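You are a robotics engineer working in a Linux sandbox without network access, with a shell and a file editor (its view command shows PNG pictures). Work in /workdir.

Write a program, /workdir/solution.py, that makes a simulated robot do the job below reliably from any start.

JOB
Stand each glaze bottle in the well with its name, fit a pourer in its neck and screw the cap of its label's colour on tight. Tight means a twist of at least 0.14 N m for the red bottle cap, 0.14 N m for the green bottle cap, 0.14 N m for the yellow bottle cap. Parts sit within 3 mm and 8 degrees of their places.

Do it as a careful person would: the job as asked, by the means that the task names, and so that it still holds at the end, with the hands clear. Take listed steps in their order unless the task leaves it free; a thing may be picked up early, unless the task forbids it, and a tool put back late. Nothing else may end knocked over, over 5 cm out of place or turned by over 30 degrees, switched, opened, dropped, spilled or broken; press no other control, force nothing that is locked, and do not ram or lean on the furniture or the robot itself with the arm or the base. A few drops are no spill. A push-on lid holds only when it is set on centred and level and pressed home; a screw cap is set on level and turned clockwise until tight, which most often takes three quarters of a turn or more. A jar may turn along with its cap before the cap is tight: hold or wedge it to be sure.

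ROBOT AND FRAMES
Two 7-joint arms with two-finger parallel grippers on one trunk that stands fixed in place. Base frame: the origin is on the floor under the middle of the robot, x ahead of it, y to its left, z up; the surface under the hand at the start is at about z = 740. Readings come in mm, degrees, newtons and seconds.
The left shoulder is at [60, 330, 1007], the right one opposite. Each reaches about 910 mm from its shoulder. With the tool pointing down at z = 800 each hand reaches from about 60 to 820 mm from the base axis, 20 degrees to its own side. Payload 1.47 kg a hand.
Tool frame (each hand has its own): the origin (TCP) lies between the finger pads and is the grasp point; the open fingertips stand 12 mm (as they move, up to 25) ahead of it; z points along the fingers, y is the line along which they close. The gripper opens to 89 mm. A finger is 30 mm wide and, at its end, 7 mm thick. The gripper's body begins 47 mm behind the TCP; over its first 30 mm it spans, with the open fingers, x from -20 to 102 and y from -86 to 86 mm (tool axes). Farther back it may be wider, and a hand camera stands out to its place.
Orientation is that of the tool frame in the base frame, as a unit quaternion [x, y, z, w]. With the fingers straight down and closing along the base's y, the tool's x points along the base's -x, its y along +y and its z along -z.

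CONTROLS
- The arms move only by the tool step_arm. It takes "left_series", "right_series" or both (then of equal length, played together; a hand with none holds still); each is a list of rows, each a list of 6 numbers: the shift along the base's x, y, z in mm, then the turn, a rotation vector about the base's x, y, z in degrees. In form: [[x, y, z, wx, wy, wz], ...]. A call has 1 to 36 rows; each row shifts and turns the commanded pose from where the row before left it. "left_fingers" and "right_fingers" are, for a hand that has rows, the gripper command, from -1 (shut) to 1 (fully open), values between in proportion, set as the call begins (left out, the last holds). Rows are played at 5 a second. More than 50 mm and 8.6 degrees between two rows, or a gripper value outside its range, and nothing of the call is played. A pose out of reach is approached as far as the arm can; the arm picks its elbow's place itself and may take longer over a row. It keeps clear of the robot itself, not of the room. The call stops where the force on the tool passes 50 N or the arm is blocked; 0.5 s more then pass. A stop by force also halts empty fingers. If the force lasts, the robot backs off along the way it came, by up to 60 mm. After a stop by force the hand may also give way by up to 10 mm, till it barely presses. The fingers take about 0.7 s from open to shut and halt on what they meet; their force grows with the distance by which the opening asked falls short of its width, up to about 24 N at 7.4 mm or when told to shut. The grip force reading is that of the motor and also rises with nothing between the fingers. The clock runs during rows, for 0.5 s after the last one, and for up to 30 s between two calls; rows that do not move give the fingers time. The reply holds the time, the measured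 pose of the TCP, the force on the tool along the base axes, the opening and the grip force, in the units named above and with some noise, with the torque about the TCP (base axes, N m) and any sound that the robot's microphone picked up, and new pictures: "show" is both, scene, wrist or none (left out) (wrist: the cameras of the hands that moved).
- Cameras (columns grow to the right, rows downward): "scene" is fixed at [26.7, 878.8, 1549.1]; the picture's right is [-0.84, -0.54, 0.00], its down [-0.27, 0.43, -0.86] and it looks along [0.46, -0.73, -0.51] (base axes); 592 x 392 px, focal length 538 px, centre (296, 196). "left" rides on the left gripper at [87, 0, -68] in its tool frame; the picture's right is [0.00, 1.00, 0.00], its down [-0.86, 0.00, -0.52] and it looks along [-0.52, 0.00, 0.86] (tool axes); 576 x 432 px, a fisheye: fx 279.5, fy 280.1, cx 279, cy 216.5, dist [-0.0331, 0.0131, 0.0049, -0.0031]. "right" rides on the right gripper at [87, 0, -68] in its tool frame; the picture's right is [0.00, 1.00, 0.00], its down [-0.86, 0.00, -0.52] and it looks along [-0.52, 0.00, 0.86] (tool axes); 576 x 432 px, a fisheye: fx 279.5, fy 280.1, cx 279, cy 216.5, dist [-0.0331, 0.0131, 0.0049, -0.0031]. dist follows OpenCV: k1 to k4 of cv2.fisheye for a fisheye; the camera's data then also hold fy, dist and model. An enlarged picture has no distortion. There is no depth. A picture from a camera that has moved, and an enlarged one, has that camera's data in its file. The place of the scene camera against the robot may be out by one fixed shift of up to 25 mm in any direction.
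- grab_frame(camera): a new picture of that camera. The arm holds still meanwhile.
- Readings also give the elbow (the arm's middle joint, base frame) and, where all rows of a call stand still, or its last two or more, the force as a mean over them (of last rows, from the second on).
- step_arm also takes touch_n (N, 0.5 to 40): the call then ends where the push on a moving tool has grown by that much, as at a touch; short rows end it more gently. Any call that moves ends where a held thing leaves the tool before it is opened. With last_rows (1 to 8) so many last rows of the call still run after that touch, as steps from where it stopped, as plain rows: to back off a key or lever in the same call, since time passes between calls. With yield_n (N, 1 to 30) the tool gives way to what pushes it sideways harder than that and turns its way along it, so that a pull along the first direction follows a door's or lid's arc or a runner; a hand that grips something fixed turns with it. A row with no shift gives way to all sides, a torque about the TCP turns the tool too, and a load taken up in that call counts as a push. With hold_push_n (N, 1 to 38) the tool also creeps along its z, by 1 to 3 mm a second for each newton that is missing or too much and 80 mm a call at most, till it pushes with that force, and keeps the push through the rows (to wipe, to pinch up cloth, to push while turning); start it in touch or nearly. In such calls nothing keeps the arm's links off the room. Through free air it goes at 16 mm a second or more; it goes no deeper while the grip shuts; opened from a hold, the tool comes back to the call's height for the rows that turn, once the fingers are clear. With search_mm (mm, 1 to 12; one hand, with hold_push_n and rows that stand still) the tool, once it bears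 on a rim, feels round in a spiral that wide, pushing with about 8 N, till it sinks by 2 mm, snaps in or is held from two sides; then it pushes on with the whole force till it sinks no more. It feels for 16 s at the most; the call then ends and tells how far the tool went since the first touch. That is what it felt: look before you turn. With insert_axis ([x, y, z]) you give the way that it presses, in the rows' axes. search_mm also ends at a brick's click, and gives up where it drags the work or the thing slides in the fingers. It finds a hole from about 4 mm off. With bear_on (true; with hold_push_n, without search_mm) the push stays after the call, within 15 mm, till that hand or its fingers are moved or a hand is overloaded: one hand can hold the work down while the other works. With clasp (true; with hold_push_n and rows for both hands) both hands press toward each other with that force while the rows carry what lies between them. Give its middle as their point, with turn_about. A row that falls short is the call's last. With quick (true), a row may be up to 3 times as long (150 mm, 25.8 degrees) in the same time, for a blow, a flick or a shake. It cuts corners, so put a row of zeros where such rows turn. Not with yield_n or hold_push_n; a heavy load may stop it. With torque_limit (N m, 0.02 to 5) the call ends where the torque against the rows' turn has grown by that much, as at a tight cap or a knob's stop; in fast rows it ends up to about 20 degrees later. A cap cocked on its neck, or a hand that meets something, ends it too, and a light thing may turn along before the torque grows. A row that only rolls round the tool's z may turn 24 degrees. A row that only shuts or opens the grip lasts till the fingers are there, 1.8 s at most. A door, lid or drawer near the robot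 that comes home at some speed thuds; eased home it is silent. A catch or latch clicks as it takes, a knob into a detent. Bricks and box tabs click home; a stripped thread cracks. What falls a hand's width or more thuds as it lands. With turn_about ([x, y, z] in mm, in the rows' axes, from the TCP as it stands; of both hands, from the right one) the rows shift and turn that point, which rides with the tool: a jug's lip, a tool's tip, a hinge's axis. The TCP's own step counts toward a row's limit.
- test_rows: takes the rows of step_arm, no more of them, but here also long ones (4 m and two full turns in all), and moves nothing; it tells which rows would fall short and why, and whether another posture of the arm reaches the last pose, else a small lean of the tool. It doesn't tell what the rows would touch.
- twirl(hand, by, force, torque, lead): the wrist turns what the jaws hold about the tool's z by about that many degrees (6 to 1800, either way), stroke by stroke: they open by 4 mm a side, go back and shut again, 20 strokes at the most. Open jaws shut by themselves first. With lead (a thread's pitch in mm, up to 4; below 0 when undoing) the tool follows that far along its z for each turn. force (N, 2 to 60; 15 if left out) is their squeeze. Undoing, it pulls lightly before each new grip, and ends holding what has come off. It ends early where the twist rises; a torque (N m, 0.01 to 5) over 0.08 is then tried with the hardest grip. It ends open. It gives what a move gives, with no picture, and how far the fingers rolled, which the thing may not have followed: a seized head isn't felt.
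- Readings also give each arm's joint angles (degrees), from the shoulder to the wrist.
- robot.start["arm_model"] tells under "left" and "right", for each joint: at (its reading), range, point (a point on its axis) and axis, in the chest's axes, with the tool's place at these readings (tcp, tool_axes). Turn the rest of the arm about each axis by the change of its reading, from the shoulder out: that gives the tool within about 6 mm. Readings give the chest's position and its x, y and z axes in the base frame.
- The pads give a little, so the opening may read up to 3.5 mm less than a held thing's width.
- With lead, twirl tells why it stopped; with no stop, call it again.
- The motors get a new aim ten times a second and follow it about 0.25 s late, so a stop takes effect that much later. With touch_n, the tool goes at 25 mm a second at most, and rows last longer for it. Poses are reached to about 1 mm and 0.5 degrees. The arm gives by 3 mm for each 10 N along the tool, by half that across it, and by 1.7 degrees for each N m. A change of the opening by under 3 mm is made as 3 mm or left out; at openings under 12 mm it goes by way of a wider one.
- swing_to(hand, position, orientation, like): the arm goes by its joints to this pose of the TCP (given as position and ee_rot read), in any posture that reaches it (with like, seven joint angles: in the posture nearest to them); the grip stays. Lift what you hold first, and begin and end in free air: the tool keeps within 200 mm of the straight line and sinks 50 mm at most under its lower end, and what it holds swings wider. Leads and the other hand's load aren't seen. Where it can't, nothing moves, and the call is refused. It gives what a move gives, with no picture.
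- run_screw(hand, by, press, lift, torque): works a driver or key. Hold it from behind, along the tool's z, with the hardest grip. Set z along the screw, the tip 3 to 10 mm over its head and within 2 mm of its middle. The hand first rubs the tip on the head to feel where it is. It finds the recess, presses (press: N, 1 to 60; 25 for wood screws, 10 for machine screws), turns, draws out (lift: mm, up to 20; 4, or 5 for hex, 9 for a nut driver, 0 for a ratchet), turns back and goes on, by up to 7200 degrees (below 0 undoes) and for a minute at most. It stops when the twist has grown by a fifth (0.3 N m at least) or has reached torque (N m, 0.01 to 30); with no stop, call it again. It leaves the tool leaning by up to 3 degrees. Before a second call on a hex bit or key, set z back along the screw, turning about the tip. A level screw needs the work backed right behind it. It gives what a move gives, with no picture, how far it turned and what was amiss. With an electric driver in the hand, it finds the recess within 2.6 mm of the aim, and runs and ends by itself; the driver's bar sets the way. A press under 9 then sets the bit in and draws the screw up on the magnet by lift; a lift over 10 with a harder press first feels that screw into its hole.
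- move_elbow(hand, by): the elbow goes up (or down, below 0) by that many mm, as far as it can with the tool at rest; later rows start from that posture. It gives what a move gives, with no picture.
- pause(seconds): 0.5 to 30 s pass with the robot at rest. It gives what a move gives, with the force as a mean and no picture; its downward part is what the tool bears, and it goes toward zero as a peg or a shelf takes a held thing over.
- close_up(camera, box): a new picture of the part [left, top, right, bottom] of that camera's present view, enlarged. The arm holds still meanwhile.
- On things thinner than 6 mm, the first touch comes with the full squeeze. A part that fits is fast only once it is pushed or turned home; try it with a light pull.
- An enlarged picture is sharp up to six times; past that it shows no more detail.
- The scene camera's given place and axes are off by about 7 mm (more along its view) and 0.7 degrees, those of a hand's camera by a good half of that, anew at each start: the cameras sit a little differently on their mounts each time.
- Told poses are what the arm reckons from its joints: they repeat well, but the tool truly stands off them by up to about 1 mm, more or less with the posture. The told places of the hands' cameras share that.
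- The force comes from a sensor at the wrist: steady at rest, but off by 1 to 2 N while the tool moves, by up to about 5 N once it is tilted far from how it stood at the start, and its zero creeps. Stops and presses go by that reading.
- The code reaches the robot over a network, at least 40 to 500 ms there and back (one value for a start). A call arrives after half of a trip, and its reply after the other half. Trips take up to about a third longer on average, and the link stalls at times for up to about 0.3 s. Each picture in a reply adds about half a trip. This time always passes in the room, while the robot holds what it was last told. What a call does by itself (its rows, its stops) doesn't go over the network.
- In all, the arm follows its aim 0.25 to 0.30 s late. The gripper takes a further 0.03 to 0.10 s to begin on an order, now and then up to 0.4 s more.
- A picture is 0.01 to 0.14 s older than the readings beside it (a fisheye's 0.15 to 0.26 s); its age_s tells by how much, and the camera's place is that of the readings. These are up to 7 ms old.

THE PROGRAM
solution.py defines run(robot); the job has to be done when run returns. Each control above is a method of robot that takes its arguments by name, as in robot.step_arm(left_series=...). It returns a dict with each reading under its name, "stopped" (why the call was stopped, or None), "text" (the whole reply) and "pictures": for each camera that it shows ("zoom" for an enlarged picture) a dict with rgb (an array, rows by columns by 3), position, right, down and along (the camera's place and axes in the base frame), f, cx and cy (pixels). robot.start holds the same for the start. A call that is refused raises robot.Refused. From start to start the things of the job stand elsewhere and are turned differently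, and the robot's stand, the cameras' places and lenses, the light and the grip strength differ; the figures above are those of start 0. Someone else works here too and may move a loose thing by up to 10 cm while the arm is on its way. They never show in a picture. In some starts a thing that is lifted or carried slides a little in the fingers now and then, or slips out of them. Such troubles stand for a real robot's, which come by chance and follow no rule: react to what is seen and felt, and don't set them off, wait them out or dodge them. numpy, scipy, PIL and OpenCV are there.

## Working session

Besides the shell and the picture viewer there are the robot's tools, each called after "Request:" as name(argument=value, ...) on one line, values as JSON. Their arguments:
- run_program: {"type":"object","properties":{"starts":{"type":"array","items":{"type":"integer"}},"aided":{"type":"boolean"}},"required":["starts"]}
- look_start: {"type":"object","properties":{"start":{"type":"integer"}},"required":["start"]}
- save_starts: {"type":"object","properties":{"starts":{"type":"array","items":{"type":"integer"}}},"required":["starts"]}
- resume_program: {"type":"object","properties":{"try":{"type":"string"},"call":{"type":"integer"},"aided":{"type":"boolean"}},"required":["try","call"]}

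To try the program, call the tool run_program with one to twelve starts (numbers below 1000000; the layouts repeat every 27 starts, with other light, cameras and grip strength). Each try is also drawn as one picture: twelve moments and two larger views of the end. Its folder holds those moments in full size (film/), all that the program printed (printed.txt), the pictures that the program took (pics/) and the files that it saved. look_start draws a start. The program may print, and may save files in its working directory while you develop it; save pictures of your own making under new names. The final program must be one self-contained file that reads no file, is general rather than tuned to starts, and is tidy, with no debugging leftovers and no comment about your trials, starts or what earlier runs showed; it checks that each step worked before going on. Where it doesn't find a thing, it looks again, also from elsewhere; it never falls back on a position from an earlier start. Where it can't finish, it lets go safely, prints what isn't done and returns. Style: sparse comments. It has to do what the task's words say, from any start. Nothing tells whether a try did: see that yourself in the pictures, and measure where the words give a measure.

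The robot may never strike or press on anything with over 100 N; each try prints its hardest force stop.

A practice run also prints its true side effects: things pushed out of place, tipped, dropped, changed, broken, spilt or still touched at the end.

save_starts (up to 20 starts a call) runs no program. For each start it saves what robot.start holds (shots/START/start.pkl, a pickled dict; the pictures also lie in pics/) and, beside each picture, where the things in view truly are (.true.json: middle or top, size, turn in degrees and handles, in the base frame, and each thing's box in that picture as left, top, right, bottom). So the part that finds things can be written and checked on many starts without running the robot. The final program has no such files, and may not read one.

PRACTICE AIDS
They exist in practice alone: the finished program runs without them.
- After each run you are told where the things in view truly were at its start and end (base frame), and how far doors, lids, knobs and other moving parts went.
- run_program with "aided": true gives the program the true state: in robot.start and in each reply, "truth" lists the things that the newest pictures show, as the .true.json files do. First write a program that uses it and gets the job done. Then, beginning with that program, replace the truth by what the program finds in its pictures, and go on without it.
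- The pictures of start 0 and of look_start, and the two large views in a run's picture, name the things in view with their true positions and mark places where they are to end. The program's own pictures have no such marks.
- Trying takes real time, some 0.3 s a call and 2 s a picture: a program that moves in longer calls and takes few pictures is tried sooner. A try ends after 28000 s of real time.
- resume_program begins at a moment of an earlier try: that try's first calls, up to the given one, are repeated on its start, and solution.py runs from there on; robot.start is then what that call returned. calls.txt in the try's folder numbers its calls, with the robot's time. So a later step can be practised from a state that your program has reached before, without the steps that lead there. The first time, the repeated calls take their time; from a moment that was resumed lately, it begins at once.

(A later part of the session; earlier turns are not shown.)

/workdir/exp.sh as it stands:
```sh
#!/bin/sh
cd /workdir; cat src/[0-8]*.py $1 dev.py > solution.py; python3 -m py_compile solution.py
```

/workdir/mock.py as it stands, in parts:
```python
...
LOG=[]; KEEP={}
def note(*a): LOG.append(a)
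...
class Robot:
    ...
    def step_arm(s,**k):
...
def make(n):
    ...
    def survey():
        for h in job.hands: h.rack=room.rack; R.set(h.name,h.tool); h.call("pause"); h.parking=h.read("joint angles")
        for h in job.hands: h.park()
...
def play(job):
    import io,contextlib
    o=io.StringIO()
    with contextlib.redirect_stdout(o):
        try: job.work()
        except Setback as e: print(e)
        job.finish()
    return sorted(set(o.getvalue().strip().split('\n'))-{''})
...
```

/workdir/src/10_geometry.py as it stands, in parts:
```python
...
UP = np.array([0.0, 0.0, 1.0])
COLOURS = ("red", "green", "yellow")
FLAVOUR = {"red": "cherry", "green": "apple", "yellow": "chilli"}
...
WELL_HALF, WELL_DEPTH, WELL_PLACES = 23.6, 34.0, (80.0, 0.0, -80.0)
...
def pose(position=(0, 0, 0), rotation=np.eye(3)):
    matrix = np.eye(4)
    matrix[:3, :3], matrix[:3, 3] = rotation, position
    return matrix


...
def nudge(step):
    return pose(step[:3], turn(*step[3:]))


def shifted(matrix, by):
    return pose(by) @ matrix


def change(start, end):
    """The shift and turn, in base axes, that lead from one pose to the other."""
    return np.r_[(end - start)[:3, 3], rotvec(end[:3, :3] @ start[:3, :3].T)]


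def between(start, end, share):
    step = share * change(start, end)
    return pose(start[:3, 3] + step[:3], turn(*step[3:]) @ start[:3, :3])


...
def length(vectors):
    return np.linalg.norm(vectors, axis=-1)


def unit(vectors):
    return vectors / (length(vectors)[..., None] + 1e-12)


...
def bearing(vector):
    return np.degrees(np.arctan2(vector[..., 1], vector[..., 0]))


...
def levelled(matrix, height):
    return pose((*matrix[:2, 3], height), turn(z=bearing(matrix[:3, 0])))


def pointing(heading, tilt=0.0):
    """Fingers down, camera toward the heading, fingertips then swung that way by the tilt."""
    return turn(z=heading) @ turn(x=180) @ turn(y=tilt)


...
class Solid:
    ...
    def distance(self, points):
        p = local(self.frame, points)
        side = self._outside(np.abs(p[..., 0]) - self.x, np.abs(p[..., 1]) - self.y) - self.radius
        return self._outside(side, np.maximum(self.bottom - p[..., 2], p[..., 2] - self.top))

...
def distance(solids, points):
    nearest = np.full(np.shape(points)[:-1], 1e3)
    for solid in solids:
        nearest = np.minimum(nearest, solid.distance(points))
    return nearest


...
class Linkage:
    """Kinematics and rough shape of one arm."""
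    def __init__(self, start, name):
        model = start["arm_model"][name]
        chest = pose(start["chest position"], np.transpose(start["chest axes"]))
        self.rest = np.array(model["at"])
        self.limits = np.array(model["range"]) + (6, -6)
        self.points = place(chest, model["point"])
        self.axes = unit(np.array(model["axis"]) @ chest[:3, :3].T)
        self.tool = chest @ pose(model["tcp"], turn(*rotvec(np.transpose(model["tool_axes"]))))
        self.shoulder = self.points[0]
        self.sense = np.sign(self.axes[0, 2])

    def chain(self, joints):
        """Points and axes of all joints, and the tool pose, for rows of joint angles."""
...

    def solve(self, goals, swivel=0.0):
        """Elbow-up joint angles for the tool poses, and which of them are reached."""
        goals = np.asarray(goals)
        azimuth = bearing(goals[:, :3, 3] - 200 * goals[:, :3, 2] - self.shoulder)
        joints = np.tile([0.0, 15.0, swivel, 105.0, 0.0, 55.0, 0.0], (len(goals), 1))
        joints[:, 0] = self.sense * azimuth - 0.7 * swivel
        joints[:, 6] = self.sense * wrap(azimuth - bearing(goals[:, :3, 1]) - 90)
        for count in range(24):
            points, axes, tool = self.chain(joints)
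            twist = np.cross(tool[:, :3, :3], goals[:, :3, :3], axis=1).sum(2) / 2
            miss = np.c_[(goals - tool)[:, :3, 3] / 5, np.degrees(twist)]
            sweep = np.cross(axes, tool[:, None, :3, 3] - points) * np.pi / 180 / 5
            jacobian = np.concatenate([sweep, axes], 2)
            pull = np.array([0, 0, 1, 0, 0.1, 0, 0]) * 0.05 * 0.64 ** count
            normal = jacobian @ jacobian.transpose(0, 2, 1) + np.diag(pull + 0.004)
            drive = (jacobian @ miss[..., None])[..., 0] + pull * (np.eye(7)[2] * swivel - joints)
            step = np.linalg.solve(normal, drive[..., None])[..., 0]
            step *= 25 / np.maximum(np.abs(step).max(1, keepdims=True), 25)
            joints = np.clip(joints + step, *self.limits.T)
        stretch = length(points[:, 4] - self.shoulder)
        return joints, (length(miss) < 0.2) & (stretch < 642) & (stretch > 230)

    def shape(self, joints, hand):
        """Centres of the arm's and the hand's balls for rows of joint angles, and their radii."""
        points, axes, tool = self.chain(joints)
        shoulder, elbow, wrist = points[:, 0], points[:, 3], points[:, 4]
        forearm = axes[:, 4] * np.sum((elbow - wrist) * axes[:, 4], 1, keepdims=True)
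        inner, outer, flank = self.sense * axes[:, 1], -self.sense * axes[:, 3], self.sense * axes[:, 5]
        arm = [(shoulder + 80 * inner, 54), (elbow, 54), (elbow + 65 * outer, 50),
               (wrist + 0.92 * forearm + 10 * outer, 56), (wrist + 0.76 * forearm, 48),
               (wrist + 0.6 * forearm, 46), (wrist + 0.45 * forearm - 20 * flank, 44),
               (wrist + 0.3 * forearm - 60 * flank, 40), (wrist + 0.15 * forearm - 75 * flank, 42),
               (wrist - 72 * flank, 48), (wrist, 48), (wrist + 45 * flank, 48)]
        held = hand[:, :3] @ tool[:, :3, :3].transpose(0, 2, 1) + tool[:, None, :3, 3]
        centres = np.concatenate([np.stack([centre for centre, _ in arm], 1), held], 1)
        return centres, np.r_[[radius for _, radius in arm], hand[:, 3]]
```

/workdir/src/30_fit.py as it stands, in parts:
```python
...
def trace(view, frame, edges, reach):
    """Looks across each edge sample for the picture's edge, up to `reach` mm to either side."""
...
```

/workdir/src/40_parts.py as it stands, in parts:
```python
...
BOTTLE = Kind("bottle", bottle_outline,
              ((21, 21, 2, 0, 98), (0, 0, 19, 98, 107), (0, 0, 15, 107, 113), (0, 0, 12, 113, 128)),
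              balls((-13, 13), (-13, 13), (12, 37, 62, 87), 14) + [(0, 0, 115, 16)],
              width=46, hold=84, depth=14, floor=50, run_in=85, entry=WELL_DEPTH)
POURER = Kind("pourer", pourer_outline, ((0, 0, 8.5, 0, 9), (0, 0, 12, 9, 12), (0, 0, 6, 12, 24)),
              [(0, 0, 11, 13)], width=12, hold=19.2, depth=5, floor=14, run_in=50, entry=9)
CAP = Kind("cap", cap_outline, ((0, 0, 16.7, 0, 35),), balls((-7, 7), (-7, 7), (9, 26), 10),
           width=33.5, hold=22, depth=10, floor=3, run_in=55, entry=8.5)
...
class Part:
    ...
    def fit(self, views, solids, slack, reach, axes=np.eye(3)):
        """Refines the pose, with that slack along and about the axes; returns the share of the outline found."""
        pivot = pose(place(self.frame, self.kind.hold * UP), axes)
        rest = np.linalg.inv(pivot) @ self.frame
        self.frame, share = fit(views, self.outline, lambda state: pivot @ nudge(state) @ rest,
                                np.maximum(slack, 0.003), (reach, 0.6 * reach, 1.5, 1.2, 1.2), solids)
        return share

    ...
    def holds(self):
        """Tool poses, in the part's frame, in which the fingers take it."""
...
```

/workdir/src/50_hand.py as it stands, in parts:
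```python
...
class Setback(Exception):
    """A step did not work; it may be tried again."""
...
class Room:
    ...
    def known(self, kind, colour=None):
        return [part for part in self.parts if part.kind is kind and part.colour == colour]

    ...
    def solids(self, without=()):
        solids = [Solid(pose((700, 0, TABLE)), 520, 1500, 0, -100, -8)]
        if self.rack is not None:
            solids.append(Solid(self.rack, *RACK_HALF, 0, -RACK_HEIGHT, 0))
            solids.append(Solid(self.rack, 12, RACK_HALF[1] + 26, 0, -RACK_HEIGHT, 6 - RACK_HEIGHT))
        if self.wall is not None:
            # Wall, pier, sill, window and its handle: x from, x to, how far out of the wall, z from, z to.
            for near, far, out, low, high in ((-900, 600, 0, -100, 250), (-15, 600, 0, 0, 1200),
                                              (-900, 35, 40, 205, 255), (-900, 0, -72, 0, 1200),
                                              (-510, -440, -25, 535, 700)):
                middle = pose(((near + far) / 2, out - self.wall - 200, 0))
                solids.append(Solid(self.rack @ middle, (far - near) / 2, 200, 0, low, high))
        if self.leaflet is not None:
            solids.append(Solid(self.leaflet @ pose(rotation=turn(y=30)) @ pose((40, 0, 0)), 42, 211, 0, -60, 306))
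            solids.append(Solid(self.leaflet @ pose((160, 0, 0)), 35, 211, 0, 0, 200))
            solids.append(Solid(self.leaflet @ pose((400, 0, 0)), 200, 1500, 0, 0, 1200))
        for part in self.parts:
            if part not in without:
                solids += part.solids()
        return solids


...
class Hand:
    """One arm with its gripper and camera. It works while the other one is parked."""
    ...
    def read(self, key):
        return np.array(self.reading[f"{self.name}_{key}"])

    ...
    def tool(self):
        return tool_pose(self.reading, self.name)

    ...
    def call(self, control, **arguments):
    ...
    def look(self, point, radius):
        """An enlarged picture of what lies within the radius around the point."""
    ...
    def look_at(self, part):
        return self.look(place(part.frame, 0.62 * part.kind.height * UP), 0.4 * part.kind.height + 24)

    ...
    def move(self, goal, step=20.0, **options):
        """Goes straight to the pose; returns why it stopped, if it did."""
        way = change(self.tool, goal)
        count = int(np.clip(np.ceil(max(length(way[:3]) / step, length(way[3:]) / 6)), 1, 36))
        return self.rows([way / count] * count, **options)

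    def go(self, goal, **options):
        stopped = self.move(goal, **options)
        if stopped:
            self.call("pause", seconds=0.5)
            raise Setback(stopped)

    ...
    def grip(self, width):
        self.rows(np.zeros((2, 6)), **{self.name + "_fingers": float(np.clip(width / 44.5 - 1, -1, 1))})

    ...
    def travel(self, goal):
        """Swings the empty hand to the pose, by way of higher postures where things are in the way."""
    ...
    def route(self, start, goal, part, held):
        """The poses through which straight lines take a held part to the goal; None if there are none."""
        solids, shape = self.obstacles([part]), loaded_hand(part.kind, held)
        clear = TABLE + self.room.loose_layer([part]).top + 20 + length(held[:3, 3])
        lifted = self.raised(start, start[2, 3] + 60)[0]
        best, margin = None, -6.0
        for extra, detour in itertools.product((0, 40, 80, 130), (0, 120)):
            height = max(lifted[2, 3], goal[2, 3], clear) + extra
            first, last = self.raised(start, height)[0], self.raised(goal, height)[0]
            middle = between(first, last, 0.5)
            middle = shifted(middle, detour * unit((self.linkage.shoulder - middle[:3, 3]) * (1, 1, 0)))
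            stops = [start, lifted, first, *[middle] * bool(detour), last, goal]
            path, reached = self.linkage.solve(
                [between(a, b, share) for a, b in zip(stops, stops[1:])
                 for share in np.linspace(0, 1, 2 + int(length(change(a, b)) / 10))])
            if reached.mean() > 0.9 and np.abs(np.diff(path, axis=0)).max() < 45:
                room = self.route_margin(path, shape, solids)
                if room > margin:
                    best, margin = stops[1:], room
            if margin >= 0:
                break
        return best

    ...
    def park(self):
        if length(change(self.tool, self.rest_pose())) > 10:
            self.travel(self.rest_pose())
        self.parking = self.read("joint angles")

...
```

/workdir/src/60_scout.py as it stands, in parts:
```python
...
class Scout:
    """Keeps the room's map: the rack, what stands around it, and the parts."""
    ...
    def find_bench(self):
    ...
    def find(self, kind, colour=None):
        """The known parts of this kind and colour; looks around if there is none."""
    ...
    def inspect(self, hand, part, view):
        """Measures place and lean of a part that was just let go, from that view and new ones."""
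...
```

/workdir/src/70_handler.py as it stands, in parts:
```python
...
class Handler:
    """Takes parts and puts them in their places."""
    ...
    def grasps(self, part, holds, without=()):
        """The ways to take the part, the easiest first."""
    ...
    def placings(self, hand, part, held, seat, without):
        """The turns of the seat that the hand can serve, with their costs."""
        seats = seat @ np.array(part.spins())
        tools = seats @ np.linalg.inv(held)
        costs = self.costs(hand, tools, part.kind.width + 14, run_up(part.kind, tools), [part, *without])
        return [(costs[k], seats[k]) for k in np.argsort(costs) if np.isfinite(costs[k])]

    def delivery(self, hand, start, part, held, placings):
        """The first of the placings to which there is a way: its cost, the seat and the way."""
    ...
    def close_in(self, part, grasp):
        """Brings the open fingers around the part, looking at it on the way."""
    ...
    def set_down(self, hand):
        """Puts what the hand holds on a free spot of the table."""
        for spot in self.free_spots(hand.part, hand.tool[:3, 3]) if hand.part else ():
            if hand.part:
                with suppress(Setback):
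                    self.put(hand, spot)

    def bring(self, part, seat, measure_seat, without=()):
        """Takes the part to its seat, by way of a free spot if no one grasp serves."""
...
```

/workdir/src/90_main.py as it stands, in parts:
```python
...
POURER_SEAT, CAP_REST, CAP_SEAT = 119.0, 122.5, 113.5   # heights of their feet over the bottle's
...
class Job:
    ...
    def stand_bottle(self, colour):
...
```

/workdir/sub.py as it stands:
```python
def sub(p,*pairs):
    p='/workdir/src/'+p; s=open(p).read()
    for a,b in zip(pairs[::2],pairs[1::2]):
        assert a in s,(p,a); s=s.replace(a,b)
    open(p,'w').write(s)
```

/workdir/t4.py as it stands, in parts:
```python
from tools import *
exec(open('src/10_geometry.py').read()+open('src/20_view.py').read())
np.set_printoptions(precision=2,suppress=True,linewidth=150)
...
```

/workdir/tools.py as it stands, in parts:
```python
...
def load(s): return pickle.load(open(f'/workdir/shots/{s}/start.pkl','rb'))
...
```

View /workdir/tmp/a.png

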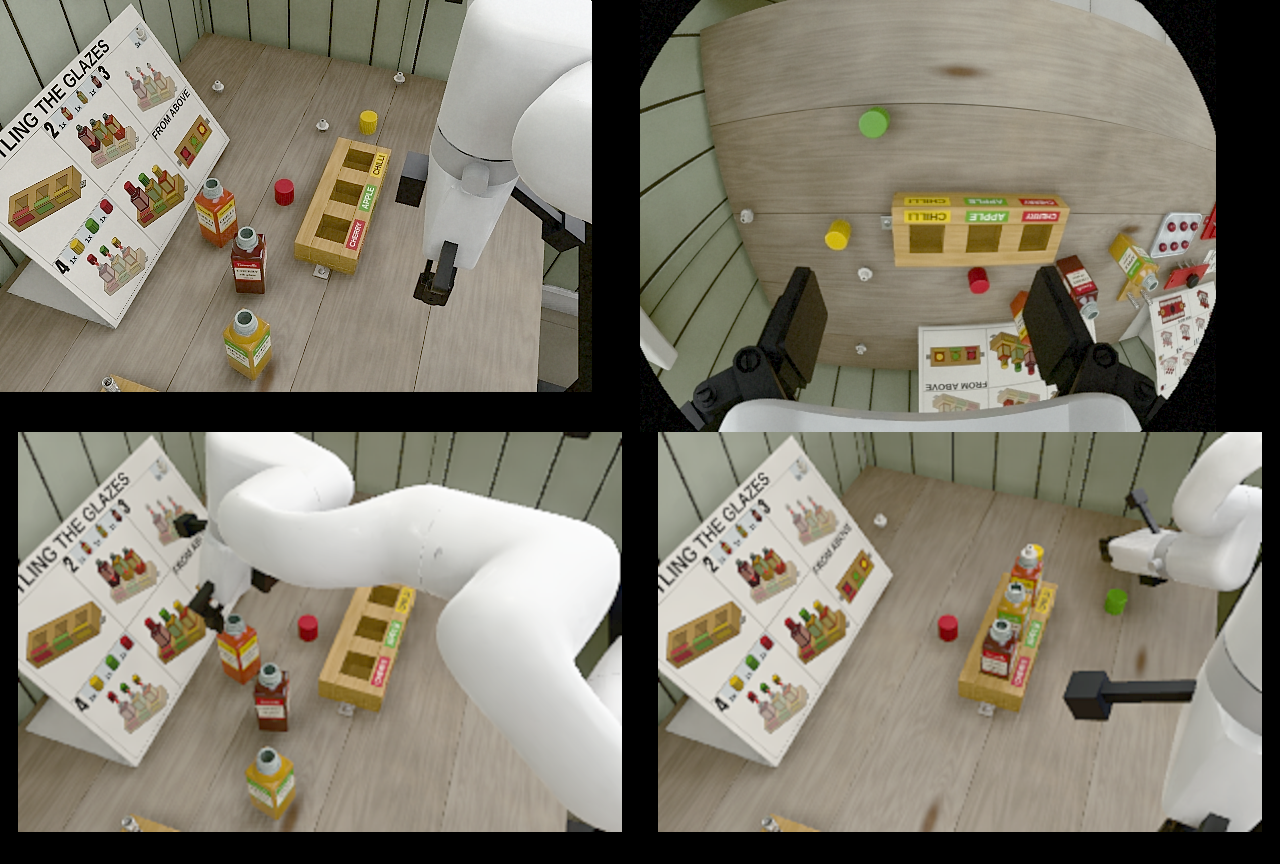

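```bash
cd /workdir && python3 -c "
from lib import *
R=pickle.load(open('tmp/rooms.pkl','rb'))
for n in sorted(R):
    r,w,wall,l=R[n]; print(n,r[:2,3].round(),round(bearing(r[:3,0]),1),wall,'wall y',round(r[1,3]-wall),'leaflet',None if l is None else (l[:2,3]-r[:2,3]).round())
"
cat > tmp/e1.py <<'EOF'


def run(robot):
    room=Room(); left,right=[Hand(robot,n,room) for n in('left','right')]; left.other,right.other=right,left
    s=Scout([left,right],room)
    for h in (left,right): h.call("move_elbow",hand=h.name,by=150)
    s.find_bench(); left.park(); right.park(); right.grip(0)
    for z in (1060,1040,1030,1010,995,985,960):
        T=pose((400,-390,z),pointing(-90,90))
        right.travel(T)
        st=right.move(shifted(T,(0,-90,0)),step=5,touch_n=5); print(z,right.tool[:3,3],st)
        right.move(T)
    T=pose((400,-340,1020),pointing(-90,90)); right.move(T)
    right.look(np.array([400,-450,1020.]),400)
    right.park()
    for y in (-270,-276,-280,-284,-288,-292):
        T=pose((878,y,821.5),pointing(0,40)); right.travel(T)
        st=right.move(shifted(T,(32,0,-30)),touch_n=6); print(y,right.tool[:3,3],right.read('elbow'),right.read('joint angles'),st)
        right.move(T)
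    right.park()
EOF
./exp.sh tmp/e1.py
```

```text
1 [ 524. -166.] -0.2 414.0 wall y -580 leaflet [244. -42.]
4 [575. -65.] 0.0 420.0 wall y -485 leaflet [247.  25.]
5 [ 575. -116.] -0.0 418.0 wall y -534 leaflet [211.  52.]
7 [575. -65.] 0.1 430.0 wall y -495 leaflet [256.   1.]
8 [ 576. -166.] -0.1 416.0 wall y -582 leaflet [256.   4.]
9 [ 576. -114.] 0.3 426.0 wall y -540 leaflet [250. -34.]
10 [575. -65.] 0.0 416.0 wall y -481 leaflet [223.  -5.]
11 [ 525. -215.] 0.0 416.0 wall y -631 leaflet [241.   7.]
13 [ 525. -165.] 0.0 426.0 wall y -591 leaflet [235. -29.]
14 [ 525. -114.] -0.0 422.0 wall y -536 leaflet [ 220. -119.]
15 [ 624. -114.] -0.0 418.0 wall y -532 leaflet [238.  19.]
16 [576. -66.] -0.2 408.0 wall y -474 leaflet [256.  -3.]
17 [525. -64.] 0.1 418.0 wall y -482 leaflet [226. -25.]
18 [525. -65.] 0.2 418.0 wall y -483 leaflet [238.  62.]
19 [ 625. -165.] 0.0 420.0 wall y -585 leaflet [229. -32.]
20 [575. -65.] 0.1 422.0 wall y -487 leaflet [256. 121.]
22 [ 675. -165.] 0.2 424.0 wall y -589 leaflet [256.  -1.]
23 [ 575. -215.] 0.1 422.0 wall y -637 leaflet [256.   2.]
24 [575. -65.] 0.0 418.0 wall y -483 leaflet [241.  28.]
25 [575. -65.] 0.2 414.0 wall y -479 leaflet [244.  29.]
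26 [575. -65.] 0.0 418.0 wall y -483 leaflet [253. -20.]
```

Request:
run_program(starts=[47], aided=true)

```text
start 47: the program ran to its end; ended at 97 s after 52 calls; force stops 0; side effects: none; picture: runs/022_start47/film.png
truly, at the start (base frame, mm): cherry glaze bottle middle [674.0, 123.0, 804.0], turned -164.0 degrees; white pourer middle [916.0, -290.0, 752.0], turned 16.0 degrees; apple glaze bottle middle [627.0, 244.0, 804.0], turned 166.0 degrees; white pourer middle [671.0, -246.0, 752.0], turned 3.0 degrees; chilli glaze bottle middle [758.0, 55.0, 804.0], turned 72.0 degrees; white pourer middle [559.0, -444.0, 752.0], turned -27.0 degrees; red bottle cap middle [683.0, -54.0, 757.0], turned 68.0 degrees; green bottle cap middle [420.0, -210.0, 757.0], turned -87.0 degrees; yellow bottle cap middle [587.0, -278.0, 757.0], turned -117.0 degrees; ripe cherry middle [583.0, 388.0, 754.0], turned -115.0 degrees; ripe cherry middle [637.0, 390.0, 754.0], turned 44.0 degrees; ripe cherry middle [583.0, 441.0, 754.0], turned 178.0 degrees; shallow cherry dish middle [610.0, 440.0, 746.0], turned -90.0 degrees; ripe cherry middle [637.0, 439.0, 754.0], turned -23.0 degrees; brass thumb nut middle [723.0, 352.0, 759.0], turned -90.0 degrees; ripe cherry middle [584.0, 493.0, 754.0], turned 111.0 degrees
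truly, at the end (base frame, mm): cherry glaze bottle middle [674.0, 123.0, 804.0], turned -164.0 degrees; white pourer middle [917.0, -290.0, 752.0], turned 16.0 degrees; apple glaze bottle middle [627.0, 244.0, 804.0], turned 166.0 degrees; white pourer middle [671.0, -246.0, 752.0], turned 3.0 degrees; chilli glaze bottle middle [758.0, 55.0, 804.0], turned 72.0 degrees; white pourer middle [559.0, -444.0, 752.0], turned -27.0 degrees; red bottle cap middle [683.0, -54.0, 757.0], turned 68.0 degrees; green bottle cap middle [420.0, -210.0, 757.0], turned -87.0 degrees; yellow bottle cap middle [587.0, -278.0, 757.0], turned -117.0 degrees; ripe cherry middle [583.0, 388.0, 754.0], turned -115.0 degrees; ripe cherry middle [583.0, 441.0, 754.0], turned 178.0 degrees; ripe cherry middle [637.0, 390.0, 754.0], turned 44.0 degrees; ripe cherry middle [584.0, 493.0, 754.0], turned 111.0 degrees; shallow cherry dish middle [610.0, 440.0, 746.0], turned -90.0 degrees; ripe cherry middle [637.0, 439.0, 754.0], turned -23.0 degrees
1060 [ 399.9 -480.3 1059.9] None
1040 [ 399.2 -415.3 1040. ] stopped in row 7 (right hand): the force on the tool changed by as much as was asked; the commanded pose now lies on the row's line, as far along as the tool got
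1030 [ 399.6 -415.2 1029.7] stopped in row 7 (right hand): the force on the tool changed by as much as was asked; the commanded pose now lies on the row's line, as far along as the tool got
1010 [ 399.8 -415.3 1010.3] stopped in row 7 (right hand): the force on the tool changed by as much as was asked; the commanded pose now lies on the row's line, as far along as the tool got
995 [ 399.9 -415.4  994.4] stopped in row 7 (right hand): the force on the tool changed by as much as was asked; the commanded pose now lies on the row's line, as far along as the tool got
985 [ 399.7 -415.4  985.3] stopped in row 7 (right hand): the force on the tool changed by as much as was asked; the commanded pose now lies on the row's line, as far along as the tool got
960 [ 399.7 -475.2  960.2] stopped in row 19 (right hand): the force on the tool changed by as much as was asked; the commanded pose now lies on the row's line, as far along as the tool got
-270 [ 910.4 -270.1  792.5] [ 356.  -306.8 1026.1] [ 4.6 76.1 -0.8 42.1 -5.8 21.7  9.2] None
-276 [ 909.6 -276.3  791.2] [ 355.9 -310.1 1028.1] [ 4.  75.9 -0.4 42.6 -5.7 21.8  8.5] None
-280 [ 910.2 -279.5  791.7] [ 356.  -311.1 1027. ] [ 3.6 76.  -0.2 42.2 -5.6 22.   8. ] None
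-284 [ 910.6 -279.8  794.5] [ 356.  -311.9 1028.1] [ 3.5 75.9  0.  42.2 -5.5 22.   7.6] None
-288 [ 907.6 -280.8  799.3] [ 355.  -313.2 1041.1] [ 3.3 73.3  0.1 46.3 -5.5 20.3  7.4] stopped in row 3 (right hand): the arm was blocked (forearm on something outside); the commanded pose is now the measured one
-292 [ 908.3 -274.2  810.2] [ 354.  -309.  1046.9] [ 4.1 72.2 -0.5 46.9 -5.6 20.5  7.9] stopped in row 3 (right hand): the arm was blocked (forearm on something outside); the commanded pose is now the measured one
```

```bash
cd /workdir && cat stats.py | head -30; python3 - <<'EOF'
import glob,re,collections,numpy as np
S=collections.defaultdict(list)
for d in sorted(glob.glob('runs/021*')):
    step=''
    for l in open(d+'/trace.txt'):
        w=l.split()
        if w[0]=='#':
            if w[1]=='STEP': step=w[2]
            if w[1] in('locate','inspect','slide'): S[w[1],w[3],step].append(float(w[4]))
            if w[1]=='confirm': S[w[1],w[3],''].append(float(w[-1]))
for k,v in sorted(S.items()): print(k,len(v),np.sort(v)[:8],np.median(v))
EOF
grep -l "left the" runs/*/trace.txt | while read f; do echo $f; grep -E "STEP|left the" $f | grep -B1 "left the" | cut -c1-250; done
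```

```text
import sys,re,glob,pickle,numpy as np,collections
np.set_printoptions(precision=1,suppress=True,linewidth=200)
def nums(s): return np.array(re.findall(r'-?\d+\.?\d*(?:e-?\d+)?',s),float)
for d in sorted(glob.glob(f'/workdir/runs/{sys.argv[1]}*')):
    D=pickle.load(open(d+'/log.pkl','rb')); T={list(r['pictures'].values())[0]['call']:(c,r['truth']) for n,c,r in D['log']}
    R=collections.defaultdict(list); c=0
    for l in open(d+'/trace.txt'):
        if 'close_up' in l: c=int(l.split()[0])
        m=re.match(r'\s+# (inspect|locate) \w+ (\w+) (.*)',l)
        if not m or not T[c][1]: continue
        v=nums(m[3]); p=v[7:10] if m[1]=='inspect' else v[1:4]+(0,0,{'bottle':64,'cap':17.5,'pourer':12}[m[2]])
        ts=[np.array(t['centre']) for t in T[c][1] if t['name'].endswith(m[2])]
        if not ts or v[0]<.45: continue
        e=min((p-t for t in ts),key=np.linalg.norm)
        if m[1]=='inspect': R[m[2][0]+T[c][0][0]].append(e)
    print(d.split('/')[-1],' '.join(f'{k}{np.median(a,0)}' for k,a in sorted(R.items())))
('confirm', 'bottle', '') 36 [0.84 0.85 0.87 0.87 0.88 0.89 0.89 0.9 ] 0.93
('confirm', 'cap', '') 37 [0.14 0.53 0.81 0.88 0.92 0.95 0.95 0.96] 0.99
('confirm', 'pourer', '') 66 [0.1  0.16 0.16 0.16 0.18 0.18 0.19 0.19] 0.75
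('inspect', 'bottle', 'stand') 36 [0.7  0.78 0.78 0.78 0.79 0.79 0.79 0.79] 0.84
('inspect', 'cap', 'screw') 72 [0.91 0.92 0.92 0.93 0.94 0.95 0.95 0.95] 0.985
('inspect', 'pourer', 'fit') 37 [0.79 0.85 0.85 0.86 0.86 0.87 0.87 0.88] 0.91
('locate', 'bottle', 'fit') 36 [0.86 0.89 0.9  0.9  0.9  0.91 0.92 0.92] 0.93
('locate', 'bottle', 'stand') 108 [0.64 0.65 0.68 0.69 0.69 0.71 0.71 0.72] 0.88
('locate', 'cap', 'screw') 216 [0.83 0.86 0.9  0.9  0.91 0.92 0.93 0.95] 1.0
('locate', 'pourer', 'fit') 116 [0.   0.08 0.73 0.78 0.8  0.8  0.8  0.8 ] 0.9
('locate', 'pourer', 'screw') 36 [0.71 0.72 0.73 0.73 0.73 0.75 0.77 0.78] 0.81
('slide', 'bottle', 'stand') 74 [0.6  0.66 0.66 0.68 0.68 0.68 0.68 0.69] 0.77
('slide', 'cap', 'screw') 72 [0.64 0.65 0.65 0.65 0.65 0.66 0.66 0.66] 0.715
('slide', 'pourer', 'fit') 74 [0.78 0.79 0.8  0.8  0.8  0.8  0.8  0.81] 0.88
runs/019_start20/trace.txt
   # STEP stand it in its well yellow
78 step_arm l {} 93.5 [735.3, 64.0, 917.3] F [0.1, 0.0, 0.2] M [0.02, 0.01, 0.01] w 0.0 q [21, 50, 2, 54, -2, 66, 4] stopped in row 5 (left hand): the held thing left the tool; the commanded pose is now the measured one
   # SETBACK the yellow bottle left the fingers
runs/019_start22/trace.txt
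   # STEP stand it in its well green
113 step_arm r {} 167.1 [717.1, -353.8, 915.4] F [-0.2, 0.2, 0.3] M [-0.03, -0.02, 0.01] w 0.0 q [-2, 40, 0, 68, 0, 71, -3] stopped in row 5 (right hand): the held thing left the tool; the commanded pose is now the measured one
   # SETBACK the green bottle left the fingers
runs/020_start26/trace.txt
   # STEP stand it in its well red
138 step_arm r {} 225.0 [698.3, -44.7, 904.7] F [-0.7, -0.1, -0.5] M [0.03, -0.12, -0.01] w 31.5 q [23, 42, 1, 70, 1, 58, -9] stopped in row 5 (right hand): the held thing left the tool; the commanded pose is now the measured one
   # SETBACK the red bottle left the fingers
```

```bash
cd /workdir && python3 - <<'EOF'
from sub import sub
sub('10_geometry.py','(elbow + 65 * outer, 50)','(elbow + 80 * outer, 50)')
sub('50_hand.py','(-900, 35, 40, 205, 255)','(-900, 35, 50, 205, 255)')
EOF
grep -H confirm runs/021*/trace.txt | awk '$NF>0.3 && $NF<0.7' | cut -c1-120; time python3 mock.py "[0]"
```

```text
runs/021_start30/trace.txt:   # confirm green cap [ 692.42 -420.77] 0 0.53
runs/021_start30/trace.txt:   # confirm white pourer [ 617.2  -340.88] 0 0.68
runs/021_start39/trace.txt:   # confirm white pourer [ 720.42 -103.96] 0 0.32
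20 0  41 1 80 [] False
26 0  33 1 86 [] False
27 runs, seconds [10. 41.]
real	2m57.341s
user	5m23.178s
sys	0m0.200s
```

```bash
cd /workdir && cat > tmp/m1.py <<'EOF'
import sys; sys.path.insert(0,'/workdir')
from mock import *
import multiprocessing as mp
def f(a):
    n,sw=a
    Linkage.solve.__defaults__=(sw,)
    job=make(n); out=play(job)
    return n,sw,out,[(str(l[1]),l[2].round().tolist(),l[3][0],l[4],l[5],l[7]) for l in LOG if l[0]=='grasp' and l[4]+l[5]>30]
for r in mp.Pool(2).imap(f,[(n,s) for n in (20,26) for s in (0.,-15.,-30.)]): print(*r)
EOF
python3 tmp/m1.py
```

```text
20 0.0 [] [('green pourer', [559.0, -444.0], 'r', 37, 43, 58), ('red pourer', [916.0, -290.0], 'r', 36, 30, 58)]
20 -15.0 [] [('green pourer', [559.0, -444.0], 'r', 36, 43, 58), ('red pourer', [916.0, -290.0], 'r', 28, 26, 50)]
20 -30.0 ['Not done for the cherry bottle: screw its cap on.', 'cherry: the right hand has no free way to [ 359. -304. 1080.]'] [('green pourer', [559.0, -444.0], 'r', 35, 43, 58), ('red pourer', [916.0, -290.0], 'r', 24, 22, 40)]
26 0.0 [] [('red pourer', [570.0, -413.0], 'r', 33, 33, 50), ('green cap', [855.0, -426.0], 'r', 59, 27, 50)]
26 -15.0 [] [('red pourer', [570.0, -413.0], 'r', 33, 27, 50), ('green cap', [855.0, -426.0], 'r', 29, 24, 40)]
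26 -30.0 ['Not done for the apple bottle: fit its pourer, screw its cap on.', 'Not done for the cherry bottle: stand it in its well, fit its pourer, screw its cap on.', 'Not done for the chilli bottle: fit its pourer, screw its cap on.', 'apple: the right hand has no free way to [ 560. -260.  829.]', 'cherry: the right hand has no free way to [686. -53. 917.]', 'chilli: the right hand has no free way to [ 560. -260.  829.]'] []
```

```bash
cd /workdir && cat > tmp/m2.py <<'EOF'
import sys; sys.path.insert(0,'/workdir')
from mock import *
Linkage.solve.__defaults__=(-12.,)
job=make(20); job.scout.survey()
for c in COLOURS: job.stand_bottle(c)
left,right=job.hands; left.park()
p=[p for p in job.room.parts if p.kind is POURER and p.frame[1,3]<-400][0]
b=job.room.known(BOTTLE,'green')[0]; seat=shifted(b.frame,POURER_SEAT*UP); H=job.handler
print(right.linkage.limits.T)
for g in H.grasps(p,p.holds())[:6]:
    T=p.frame@g.hold; held=np.linalg.inv(g.hold)
    print(g.hand.name,round(g.cost),round(bearing(T[:3,2])),g.hold[2,0].round(2),g.hand.linkage.solve([T])[0])
    P=H.placings(g.hand,p,held,seat,[b])
    print('   ',[(round(c),round(bearing((s@g.hold)[:3,2])),H.delivery(g.hand,T,p,held,[(c,s)])[2] is not None) for c,s in P])
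EOF
python3 tmp/m2.py
```

```text
[[-169. -110. -169.    3. -169.  -89. -169.]
 [ 169.  112.  169.  175.  169.  172.  169.]]
right 28 -120 0.64 [[ 13.  39. -14.  98. -27.  68. 136.]]
    [(23, 30, False), (27, 15, False), (27, -75, False), (27, -60, False), (28, -45, False), (28, 45, False), (28, -30, False), (28, 0, False), (28, -15, False), (28, 135, False), (28, 120, False), (28, 105, False), (28, 60, False), (28, 90, False), (29, 75, False)]
right 29 -105 0.64 [[ 14.  34. -14. 108. -37.  58. 132.]]
    [(23, 30, False), (27, 15, False), (27, -75, False), (27, -60, False), (28, -45, False), (28, 45, False), (28, -30, False), (28, 0, False), (28, -15, False), (28, 135, False), (28, 120, False), (28, 105, False), (28, 60, False), (28, 90, False), (29, 75, False)]
right 31 -90 0.64 [[ 15.  29. -14. 118. -48.  47. 129.]]
    [(23, 30, False), (27, 15, False), (27, -75, False), (27, -60, False), (28, -45, False), (28, 45, False), (28, -30, False), (28, 0, False), (28, -15, False), (28, 135, False), (28, 120, False), (28, 105, False), (28, 60, False), (28, 90, False), (29, 75, False)]
right 31 -75 0.64 [[ 13.  24. -15. 125. -63.  37. 128.]]
    [(23, 30, False), (27, 15, False), (27, -75, False), (27, -60, False), (28, -45, False), (28, 45, False), (28, -30, False), (28, 0, False), (28, -15, False), (28, 135, False), (28, 120, False), (28, 105, False), (28, 60, False), (28, 90, False), (29, 75, False)]
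right 32 -135 0.77 [[ 12.  54. -14.  76. -22.  89. 143.]]
    [(27, 30, False), (33, -75, False), (33, -60, False), (34, -45, False), (34, 120, False), (34, 105, False), (34, -30, False), (35, 90, False), (35, 75, False), (35, -15, False), (36, 60, False), (37, 0, False), (38, 45, False), (39, 15, False)]
right 33 -120 0.77 [[ 16.  46. -14.  91. -31.  77. 139.]]
    [(27, 30, False), (33, -75, False), (33, -60, False), (34, -45, False), (34, 120, False), (34, 105, False), (34, -30, False), (35, 90, False), (35, 75, False), (35, -15, False), (36, 60, False), (37, 0, False), (38, 45, False), (39, 15, False)]
```

```bash
cd /workdir && cat >> tmp/m2.py <<'EOF'
g=H.grasps(p,p.holds())[1]; T=p.frame@g.hold; held=np.linalg.inv(g.hold); h=g.hand
P=H.placings(g.hand,p,held,seat,[b])
orig=Hand.route_margin
def rm(s,path,shape,solids):
    m=[orig(s,path,shape,[x]) for x in solids]; k=int(np.argmin(m)); c,r=s.linkage.shape(path,shape); G=solids[k].distance(c)-r
    i,j=np.unravel_index(G.argmin(),G.shape); print('margin',round(m[k]),'solid',k,'ball',j,len(r),c[i,j],'gap',G[i,j].round(),'at',i,len(path)); return m[k]
Hand.route_margin=rm
for c,s in (P[0],P[2]): print(); H.delivery(h,T,p,held,[(c,s)])
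EOF
sed -i 's/^for g in H.grasps(p,p.holds())\[:6\]/for g in []/' tmp/m2.py; python3 tmp/m2.py
```

```text
[[-169. -110. -169.    3. -169.  -89. -169.]
 [ 169.  112.  169.  175.  169.  172.  169.]]

margin -54 solid 5 ball 128 131 [ 557. -451. 1022.] gap -36.0 at 14 63
margin -54 solid 5 ball 128 131 [ 557. -451. 1022.] gap -36.0 at 14 71
margin -54 solid 5 ball 128 131 [ 557. -451. 1023.] gap -36.0 at 14 71
margin -54 solid 5 ball 128 131 [ 557. -451. 1023.] gap -36.0 at 14 79
margin -54 solid 5 ball 128 131 [ 557. -451. 1026.] gap -36.0 at 14 77
margin -54 solid 5 ball 128 131 [ 557. -451. 1026.] gap -36.0 at 14 85
margin -54 solid 5 ball 128 131 [ 557. -451. 1026.] gap -36.0 at 14 87
margin -54 solid 5 ball 128 131 [ 557. -451. 1026.] gap -36.0 at 14 95

margin -54 solid 5 ball 128 131 [ 557. -451. 1022.] gap -36.0 at 14 69
margin -54 solid 5 ball 128 131 [ 557. -451. 1022.] gap -36.0 at 14 76
margin -54 solid 5 ball 128 131 [ 557. -451. 1023.] gap -36.0 at 14 77
margin -54 solid 5 ball 128 131 [ 557. -451. 1023.] gap -36.0 at 14 84
margin -54 solid 5 ball 128 131 [ 557. -451. 1026.] gap -36.0 at 14 83
margin -54 solid 5 ball 128 131 [ 557. -451. 1026.] gap -36.0 at 14 90
margin -54 solid 5 ball 128 131 [ 557. -451. 1026.] gap -36.0 at 14 93
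margin -54 solid 5 ball 128 131 [ 557. -451. 1026.] gap -36.0 at 14 100
```

```bash
cd /workdir && python3 - <<'EOF'
from sub import sub
sub('10_geometry.py','def solve(self, goals, swivel=0.0):','def solve(self, goals):',
'''        goals = np.asarray(goals)
''','''        goals, swivel = np.asarray(goals), self.swivel
''',
'''        self.sense = np.sign(self.axes[0, 2])
''','''        self.sense = np.sign(self.axes[0, 2])
        self.swivel = -15.0 if name == "right" else 0.0   # leans the elbow away from the wall
''')
sub('50_hand.py','''        for extra, detour in itertools.product((0, 40, 80, 130), (0, 120)):
''','''        for extra, (ahead, detour) in itertools.product((0, 40, 80, 130), ((0, 0), (90, 0), (0, 120))):
''','''            middle = between(first, last, 0.5)
''','''            first = shifted(first, ahead * unit((last - first)[:3, 3]))
            middle = between(first, last, 0.5)
''')
EOF
time python3 mock.py "[0,5]"
```

```text
4 5 green cap [ 923. -382.] rel [ 348. -317.] 136 0 31 ['apple: no hand can take the green cap to its place'] True
54 runs, seconds [ 10. 136.]
real	7m0.875s
user	13m37.771s
sys	0m0.203s
```

```bash
cd /workdir && grep -h -E "^[0-9]+ twirl" runs/021_start2[79]/trace.txt | head -4 | cut -c1-420; grep -h "# twirl" runs/02[01]*/trace.txt | sed -E 's/[0-9.]+ [-0-9.e]+$//; s/[0-9]+/N/g' | sort | uniq -c; grep -h "# twirl" runs/021*/trace.txt | awk '{printf "%s/%.1f ", $(NF-1), $NF}'; echo; grep -h -A12 "# twirl.*torque" runs/021*/trace.txt | grep inspect | awk '{print $NF, $(NF-1)}' | tr '\n' ' '
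```

```text
307 twirl l {'by': 1200, 'force': 15, 'torque': 0.25, 'lead': 3.0} 550.7 [526.0, -144.8, 903.3] F [-0.7, -0.3, 0.2] M [0.04, -0.1, 0.01] w 49.9 q [24, 48, 37, 66, -27, 74, -157] fingers rolled: 1070.0 strokes: 7
308 twirl l {'by': 1200, 'force': 15, 'torque': 0.25, 'lead': 3.0} 572.4 [525.5, -144.6, 903.0] F [-0.6, -0.3, -0.2] M [0.04, -0.09, 0.01] w 48.8 q [39, 43, 10, 66, -7, 71, -6] fingers rolled: 10.0 strokes: 2 stopped: the twist at the wrist rose to the torque asked for
357 twirl r {'by': 1200, 'force': 15, 'torque': 0.25, 'lead': 3.0} 717.1 [524.6, -65.3, 902.6] F [0.0, -0.2, 0.1] M [0.03, -0.01, -0.01] w 48.8 q [36, 16, -7, 108, 2, 57, 159] fingers rolled: 1060.0 strokes: 7
358 twirl r {'by': 1200, 'force': 15, 'torque': 0.25, 'lead': 3.0} 738.8 [524.9, -64.9, 902.2] F [0.0, -0.3, 0.2] M [0.04, 0.0, -0.01] w 49.1 q [20, 16, 11, 108, -4, 56, 6] fingers rolled: 10.0 strokes: 2 stopped: the twist at the wrist rose to the torque asked for
     62    # twirl None 
     66    # twirl the twist at the wrist rose to the torque asked for 
1070.0/7.7 17.0/8.2 1060.0/7.8 11.0/7.8 1070.0/8.4 2.0/8.5 1038.0/8.4 1060.0/7.9 19.0/7.9 1070.0/9.0 1.0/8.5 1070.0/8.6 10.0/8.9 1060.0/7.8 10.0/8.2 1070.0/8.8 10.0/8.9 1060.0/8.2 37.0/8.2 1060.0/6.8 10.0/7.1 1070.0/8.0 1.0/8.1 1050.0/9.6 21.0/9.4 1070.0/7.7 2.0/7.5 1060.0/8.1 11.0/8.1 1060.0/8.0 11.0/7.6 1070.0/8.2 2.0/8.6 1070.0/7.8 2.0/8.0 1060.0/6.9 11.0/6.9 1060.0/7.2 11.0/7.1 1031.0/8.2 1060.0/8.6 10.0/8.6 1070.0/7.1 10.0/6.8 1070.0/7.9 10.0/8.1 1060.0/7.6 31.0/7.5 1060.0/7.4 11.0/7.7 1080.0/7.2 2.0/7.3 1060.0/8.4 10.0/8.3 1070.0/7.2 10.0/7.3 1070.0/6.0 1.0/5.9 1060.0/7.3 11.0/6.7 1070.0/8.7 10.0/8.7 1070.0/8.1 16.0/8.2 1060.0/8.7 11.0/8.5 1070.0/7.8 1.0/7.3 1070.0/8.5 16.0/8.6 
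883.52] -144.48 883.87] -63.75 883.36] 14.83 883.98] -195.49 884.02] -114.89 884.21] -34.85 883.56] -143.39 882.51] -64.84 883.74] 16.09 883.55] -245.02 883.16] -164.41 883.39] -83.72 882.99] -194.98 883.55] -114.53 883.11] -35.18 883.03] -144.08 883.13] -64.17 882.88] 15.06 883.62] -194.06 883.83] -114.29 883.32] -35.06 882.53] -145.68 882.81] -65.91 882.66] 15.81 883.57] -194.5 884.66] -115.87 ] 883.4 883.54] -144.53 ] 883.4 883.48] 15.15 882.72] -144.45 882.51] -64.46 884.28] 15.02 883.45] -144.83 883.56] -64.74 883.99] 14.61 
```

```bash
cd /workdir && cp -r src tmp/src_021 && cat > src/90_main.py <<'EOF'


# ---------------------------------------------------------------- the job

POURER_SEAT, CAP_REST, CAP_SEAT = 119.0, 122.5, 113.5   # heights of their feet over the bottle's
THREAD_PITCH = 3.0
TWIST = 0.25   # N m, well over what counts as tight
SURVEYS, SETBACKS = 3, 8


class Job:
    def __init__(self, robot):
        self.room = Room()
        left, right = self.hands = [Hand(robot, name, self.room) for name in ("left", "right")]
        left.other, right.other = right, left
        self.scout = Scout(self.hands, self.room)
        self.handler = Handler(self.hands, self.room, self.scout)
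        self.steps = {"stand it in its well": self.stand_bottle, "fit its pourer": self.fit_pourer,
                      "set its cap on": self.set_cap, "screw the cap tight": self.screw_cap}
        self.tight, self.jammed = set(), set()

    def seated(self, kind, colour):
        return next((part for part in self.room.known(kind, colour) if part.seated), None)

    def to_do(self, colour):
        done = [bool(self.seated(kind, colour)) for kind in (BOTTLE, POURER, CAP)] + [colour in self.tight, False]
        return list(self.steps)[done.index(False):]

    def well(self, rack, colour):
        return levelled(rack, rack[2, 3] - WELL_DEPTH) @ pose((0, self.room.wells[colour], 0))

    def stand_bottle(self, colour):
        def measure_seat(hand):
            view = hand.look(seat[:3, 3] + WELL_DEPTH * UP, 130)
            rack, share = fit([view], rack_outline, lambda state: hand.rack @ nudge(state),
                              (1, 1, 0.1, 0.01, 0.01, 0.3), (2.5, 1.5), self.room.solids())
            note("rack", round(share, 2), change(self.well(hand.rack, colour), self.well(rack, colour)))
            return self.well(rack if share > 0.5 else hand.rack, colour)

        seat = self.well(self.room.rack, colour)
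        self.handler.bring(self.scout.find(BOTTLE, colour)[0], seat, measure_seat)

    def fit_pourer(self, colour):
        def measure_seat(hand):
            return shifted(self.scout.sight(hand, bottle, bottle.top), POURER_SEAT * UP)

        bottle = self.seated(BOTTLE, colour)
        pourer = min(self.scout.find(POURER), key=lambda part: length(part.middle - bottle.middle))
        self.handler.bring(pourer, shifted(bottle.frame, POURER_SEAT * UP), measure_seat, [bottle])
        pourer.colour = colour

    def set_cap(self, colour):
        def measure_seat(hand):
            return levelled(self.scout.sight(hand, pourer, pourer.middle), seat[2, 3])

        bottle, pourer = self.seated(BOTTLE, colour), self.seated(POURER, colour)
        seat = shifted(bottle.frame, CAP_REST * UP)
        self.handler.bring(self.scout.find(CAP, colour)[0], seat, measure_seat, [bottle, pourer])

    def screw_cap(self, colour):
        def twirl(by):
            return hand.call("twirl", hand=hand.name, by=by, torque=TWIST, lead=np.sign(by) * THREAD_PITCH)

        bottle, pourer, cap = (self.seated(kind, colour) for kind in (BOTTLE, POURER, CAP))
        grasps = self.handler.grasps(cap, cap.holds([0]), [bottle, pourer])
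        if not grasps:
            raise Setback(f"no hand can turn the {cap}")
        hand, home = grasps[0].hand, bottle.frame[2, 3] + CAP_SEAT
        self.handler.close_in(cap, grasps[0])
        stopped = twirl(1200) or twirl(1200) or twirl(1200) or ""
        note("twirl", stopped, hand.reading["fingers rolled"])
        cap.frame = levelled(cap.frame, home)
        view = hand.look_at(cap)
        hand.go(shifted(hand.tool, CAP.run_in * UP))
        self.scout.inspect(hand, cap, view)
        if "torque" not in stopped or cap.frame[2, 3] > home + 3.5:
            raise Setback(f"the {cap} is not tight")
        self.tight.add(colour)

    def work(self):
        self.scout.survey()
        setbacks = dict.fromkeys(COLOURS[::-1], 0)
        while waiting := [colour for colour, count in setbacks.items() if self.to_do(colour) and count < SETBACKS]:
            colour = min(waiting, key=lambda colour: (-len(self.to_do(colour)), setbacks[colour]))
            try:
                note("STEP", self.to_do(colour)[0], colour)
                self.steps[self.to_do(colour)[0]](colour)
            except Setback as setback:
                print(f"{FLAVOUR[colour]}: {setback}")
                note("SETBACK", setback)
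                setbacks[colour] += 1
                for hand in self.hands:
                    self.handler.set_down(hand)

    def finish(self):
        for hand in self.hands:
            with suppress(Setback):
                hand.park()
        for colour in COLOURS:
            if self.to_do(colour):
                print(f"Not done for the {FLAVOUR[colour]} bottle: {', '.join(self.to_do(colour))}.")


def run(robot):
    job = Job(robot)
    try:
        job.work()
    except Setback as setback:
        print(setback)
    job.finish()
EOF
grep -n "twirl" runs/021_start27/calls.txt | head; grep -E "^30[0-9] |^31[0-4] " runs/021_start27/trace.txt | cut -c1-150
```

```text
307:307 550.7 s twirl
308:308 572.4 s twirl
357:357 717.1 s twirl
358:358 738.8 s twirl
404:404 874.0 s twirl
405:405 895.5 s twirl
300 step_arm l {'touch_n': 6} 477.3 [524.6, -143.6, 943.1] F [-0.7, -0.2, 0.1] M [0.04, -0.1, 0.01] w 55.8 q [45, 42, 2, 60, -1, 78, 1] 
301 pause l {} 478.7 [524.5, -143.5, 942.9] F [-0.6, -0.1, 0.0] M [0.02, -0.09, 0.01] w 55.8 q [45, 42, 2, 60, -1, 78, 1] 
302 close_up {'camera': 'left', 'box': [207, 178, 351, 322]}
303 step_arm l {'touch_n': 6} 481.6 [525.2, -144.6, 911.4] F [-0.6, 0.1, -0.3] M [-0.03, -0.09, 0.01] w 55.8 q [45, 43, 2, 64, -1, 73, 1] 
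304 pause l {} 483.0 [525.3, -144.7, 911.7] F [-0.6, 0.1, -0.1] M [-0.03, -0.08, 0.01] w 55.8 q [45, 43, 2, 64, -1, 73, 1] 
305 close_up {'camera': 'left', 'box': [193, 213, 363, 383]}
306 step_arm l {'touch_n': 8} 485.0 [525.1, -143.7, 911.9] F [-0.7, -0.1, -0.3] M [0.02, -0.11, 0.0] w 55.8 q [44, 43, 2, 64, -1, 73, 1] 
307 twirl l {'by': 1200, 'force': 15, 'torque': 0.25, 'lead': 3.0} 550.7 [526.0, -144.8, 903.3] F [-0.7, -0.3, 0.2] M [0.04, -0.1, 0.01] w 49.9 q [24,
308 twirl l {'by': 1200, 'force': 15, 'torque': 0.25, 'lead': 3.0} 572.4 [525.5, -144.6, 903.0] F [-0.6, -0.3, -0.2] M [0.04, -0.09, 0.01] w 48.8 q [3
309 pause l {} 573.8 [525.6, -144.6, 903.1] F [-0.4, -0.1, -0.2] M [0.01, -0.06, 0.0] w 48.8 q [39, 43, 10, 66, -7, 71, -6] 
310 close_up {'camera': 'left', 'box': [195, 211, 363, 379]}
311 step_arm l {} 576.1 [525.4, -144.5, 957.7] F [-0.8, 0.0, -0.3] M [0.0, -0.12, 0.0] w 48.8 q [40, 43, 10, 58, -7, 80, -6] 
312 pause l {} 577.5 [525.5, -144.5, 957.9] F [-0.7, -0.4, -0.1] M [0.06, -0.11, 0.0] w 48.8 q [40, 43, 10, 58, -7, 80, -6] 
313 close_up {'camera': 'left', 'box': [216, 163, 342, 289]}
314 swing_to l {} 582.1 [358.6, 304.6, 1079.7] F [-0.6, -0.3, -0.3] M [0.04, -0.08, 0.0] w 48.8 q [5, -35, 0, 130, 0, 85, 0] 
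```

```bash
cd /workdir && cat > solution.py <<'EOF'
import numpy as np
def run(robot):
    def show(n,r): print(n,r['clock'],r['left_position'],r['left_ee_rot'],r['left_width'],r['left_wrist_force'],r['left_moment'],r['stopped'],r.get('fingers rolled'),r['text'].split('chest axes')[-1].split('\n')[1:])
    z=[[0]*6]*2
    show('shut',robot.step_arm(left_series=z,left_fingers=-1))
    show('tilt',robot.step_arm(left_series=[[0,0,1,0,5,0]]*2,turn_about=[0,0,-33]))
    show('press',robot.step_arm(left_series=[[0,0,-2,0,0,0]]*4,touch_n=6))
    show('tw',robot.twirl(hand='left',by=1200,torque=.25,lead=3))
    robot.close_up(camera='left',box=[195,211,363,379])
    show('level',robot.step_arm(left_series=[[0,0,0,0,-5,0]]*2,turn_about=[0,0,-33],left_fingers=.3))
    robot.close_up(camera='left',box=[195,211,363,379])
    show('tw',robot.twirl(hand='left',by=1200,torque=.25,lead=3))
    show('undo',robot.twirl(hand='left',by=-1200,torque=.4,lead=-3))
    show('undo',robot.twirl(hand='left',by=-1200,torque=.4,lead=-3))
    robot.close_up(camera='left',box=[195,211,363,379])
    show('up',robot.step_arm(left_series=[[0,0,10,0,0,0]]*5))
EOF
```

```text
(no output)
```

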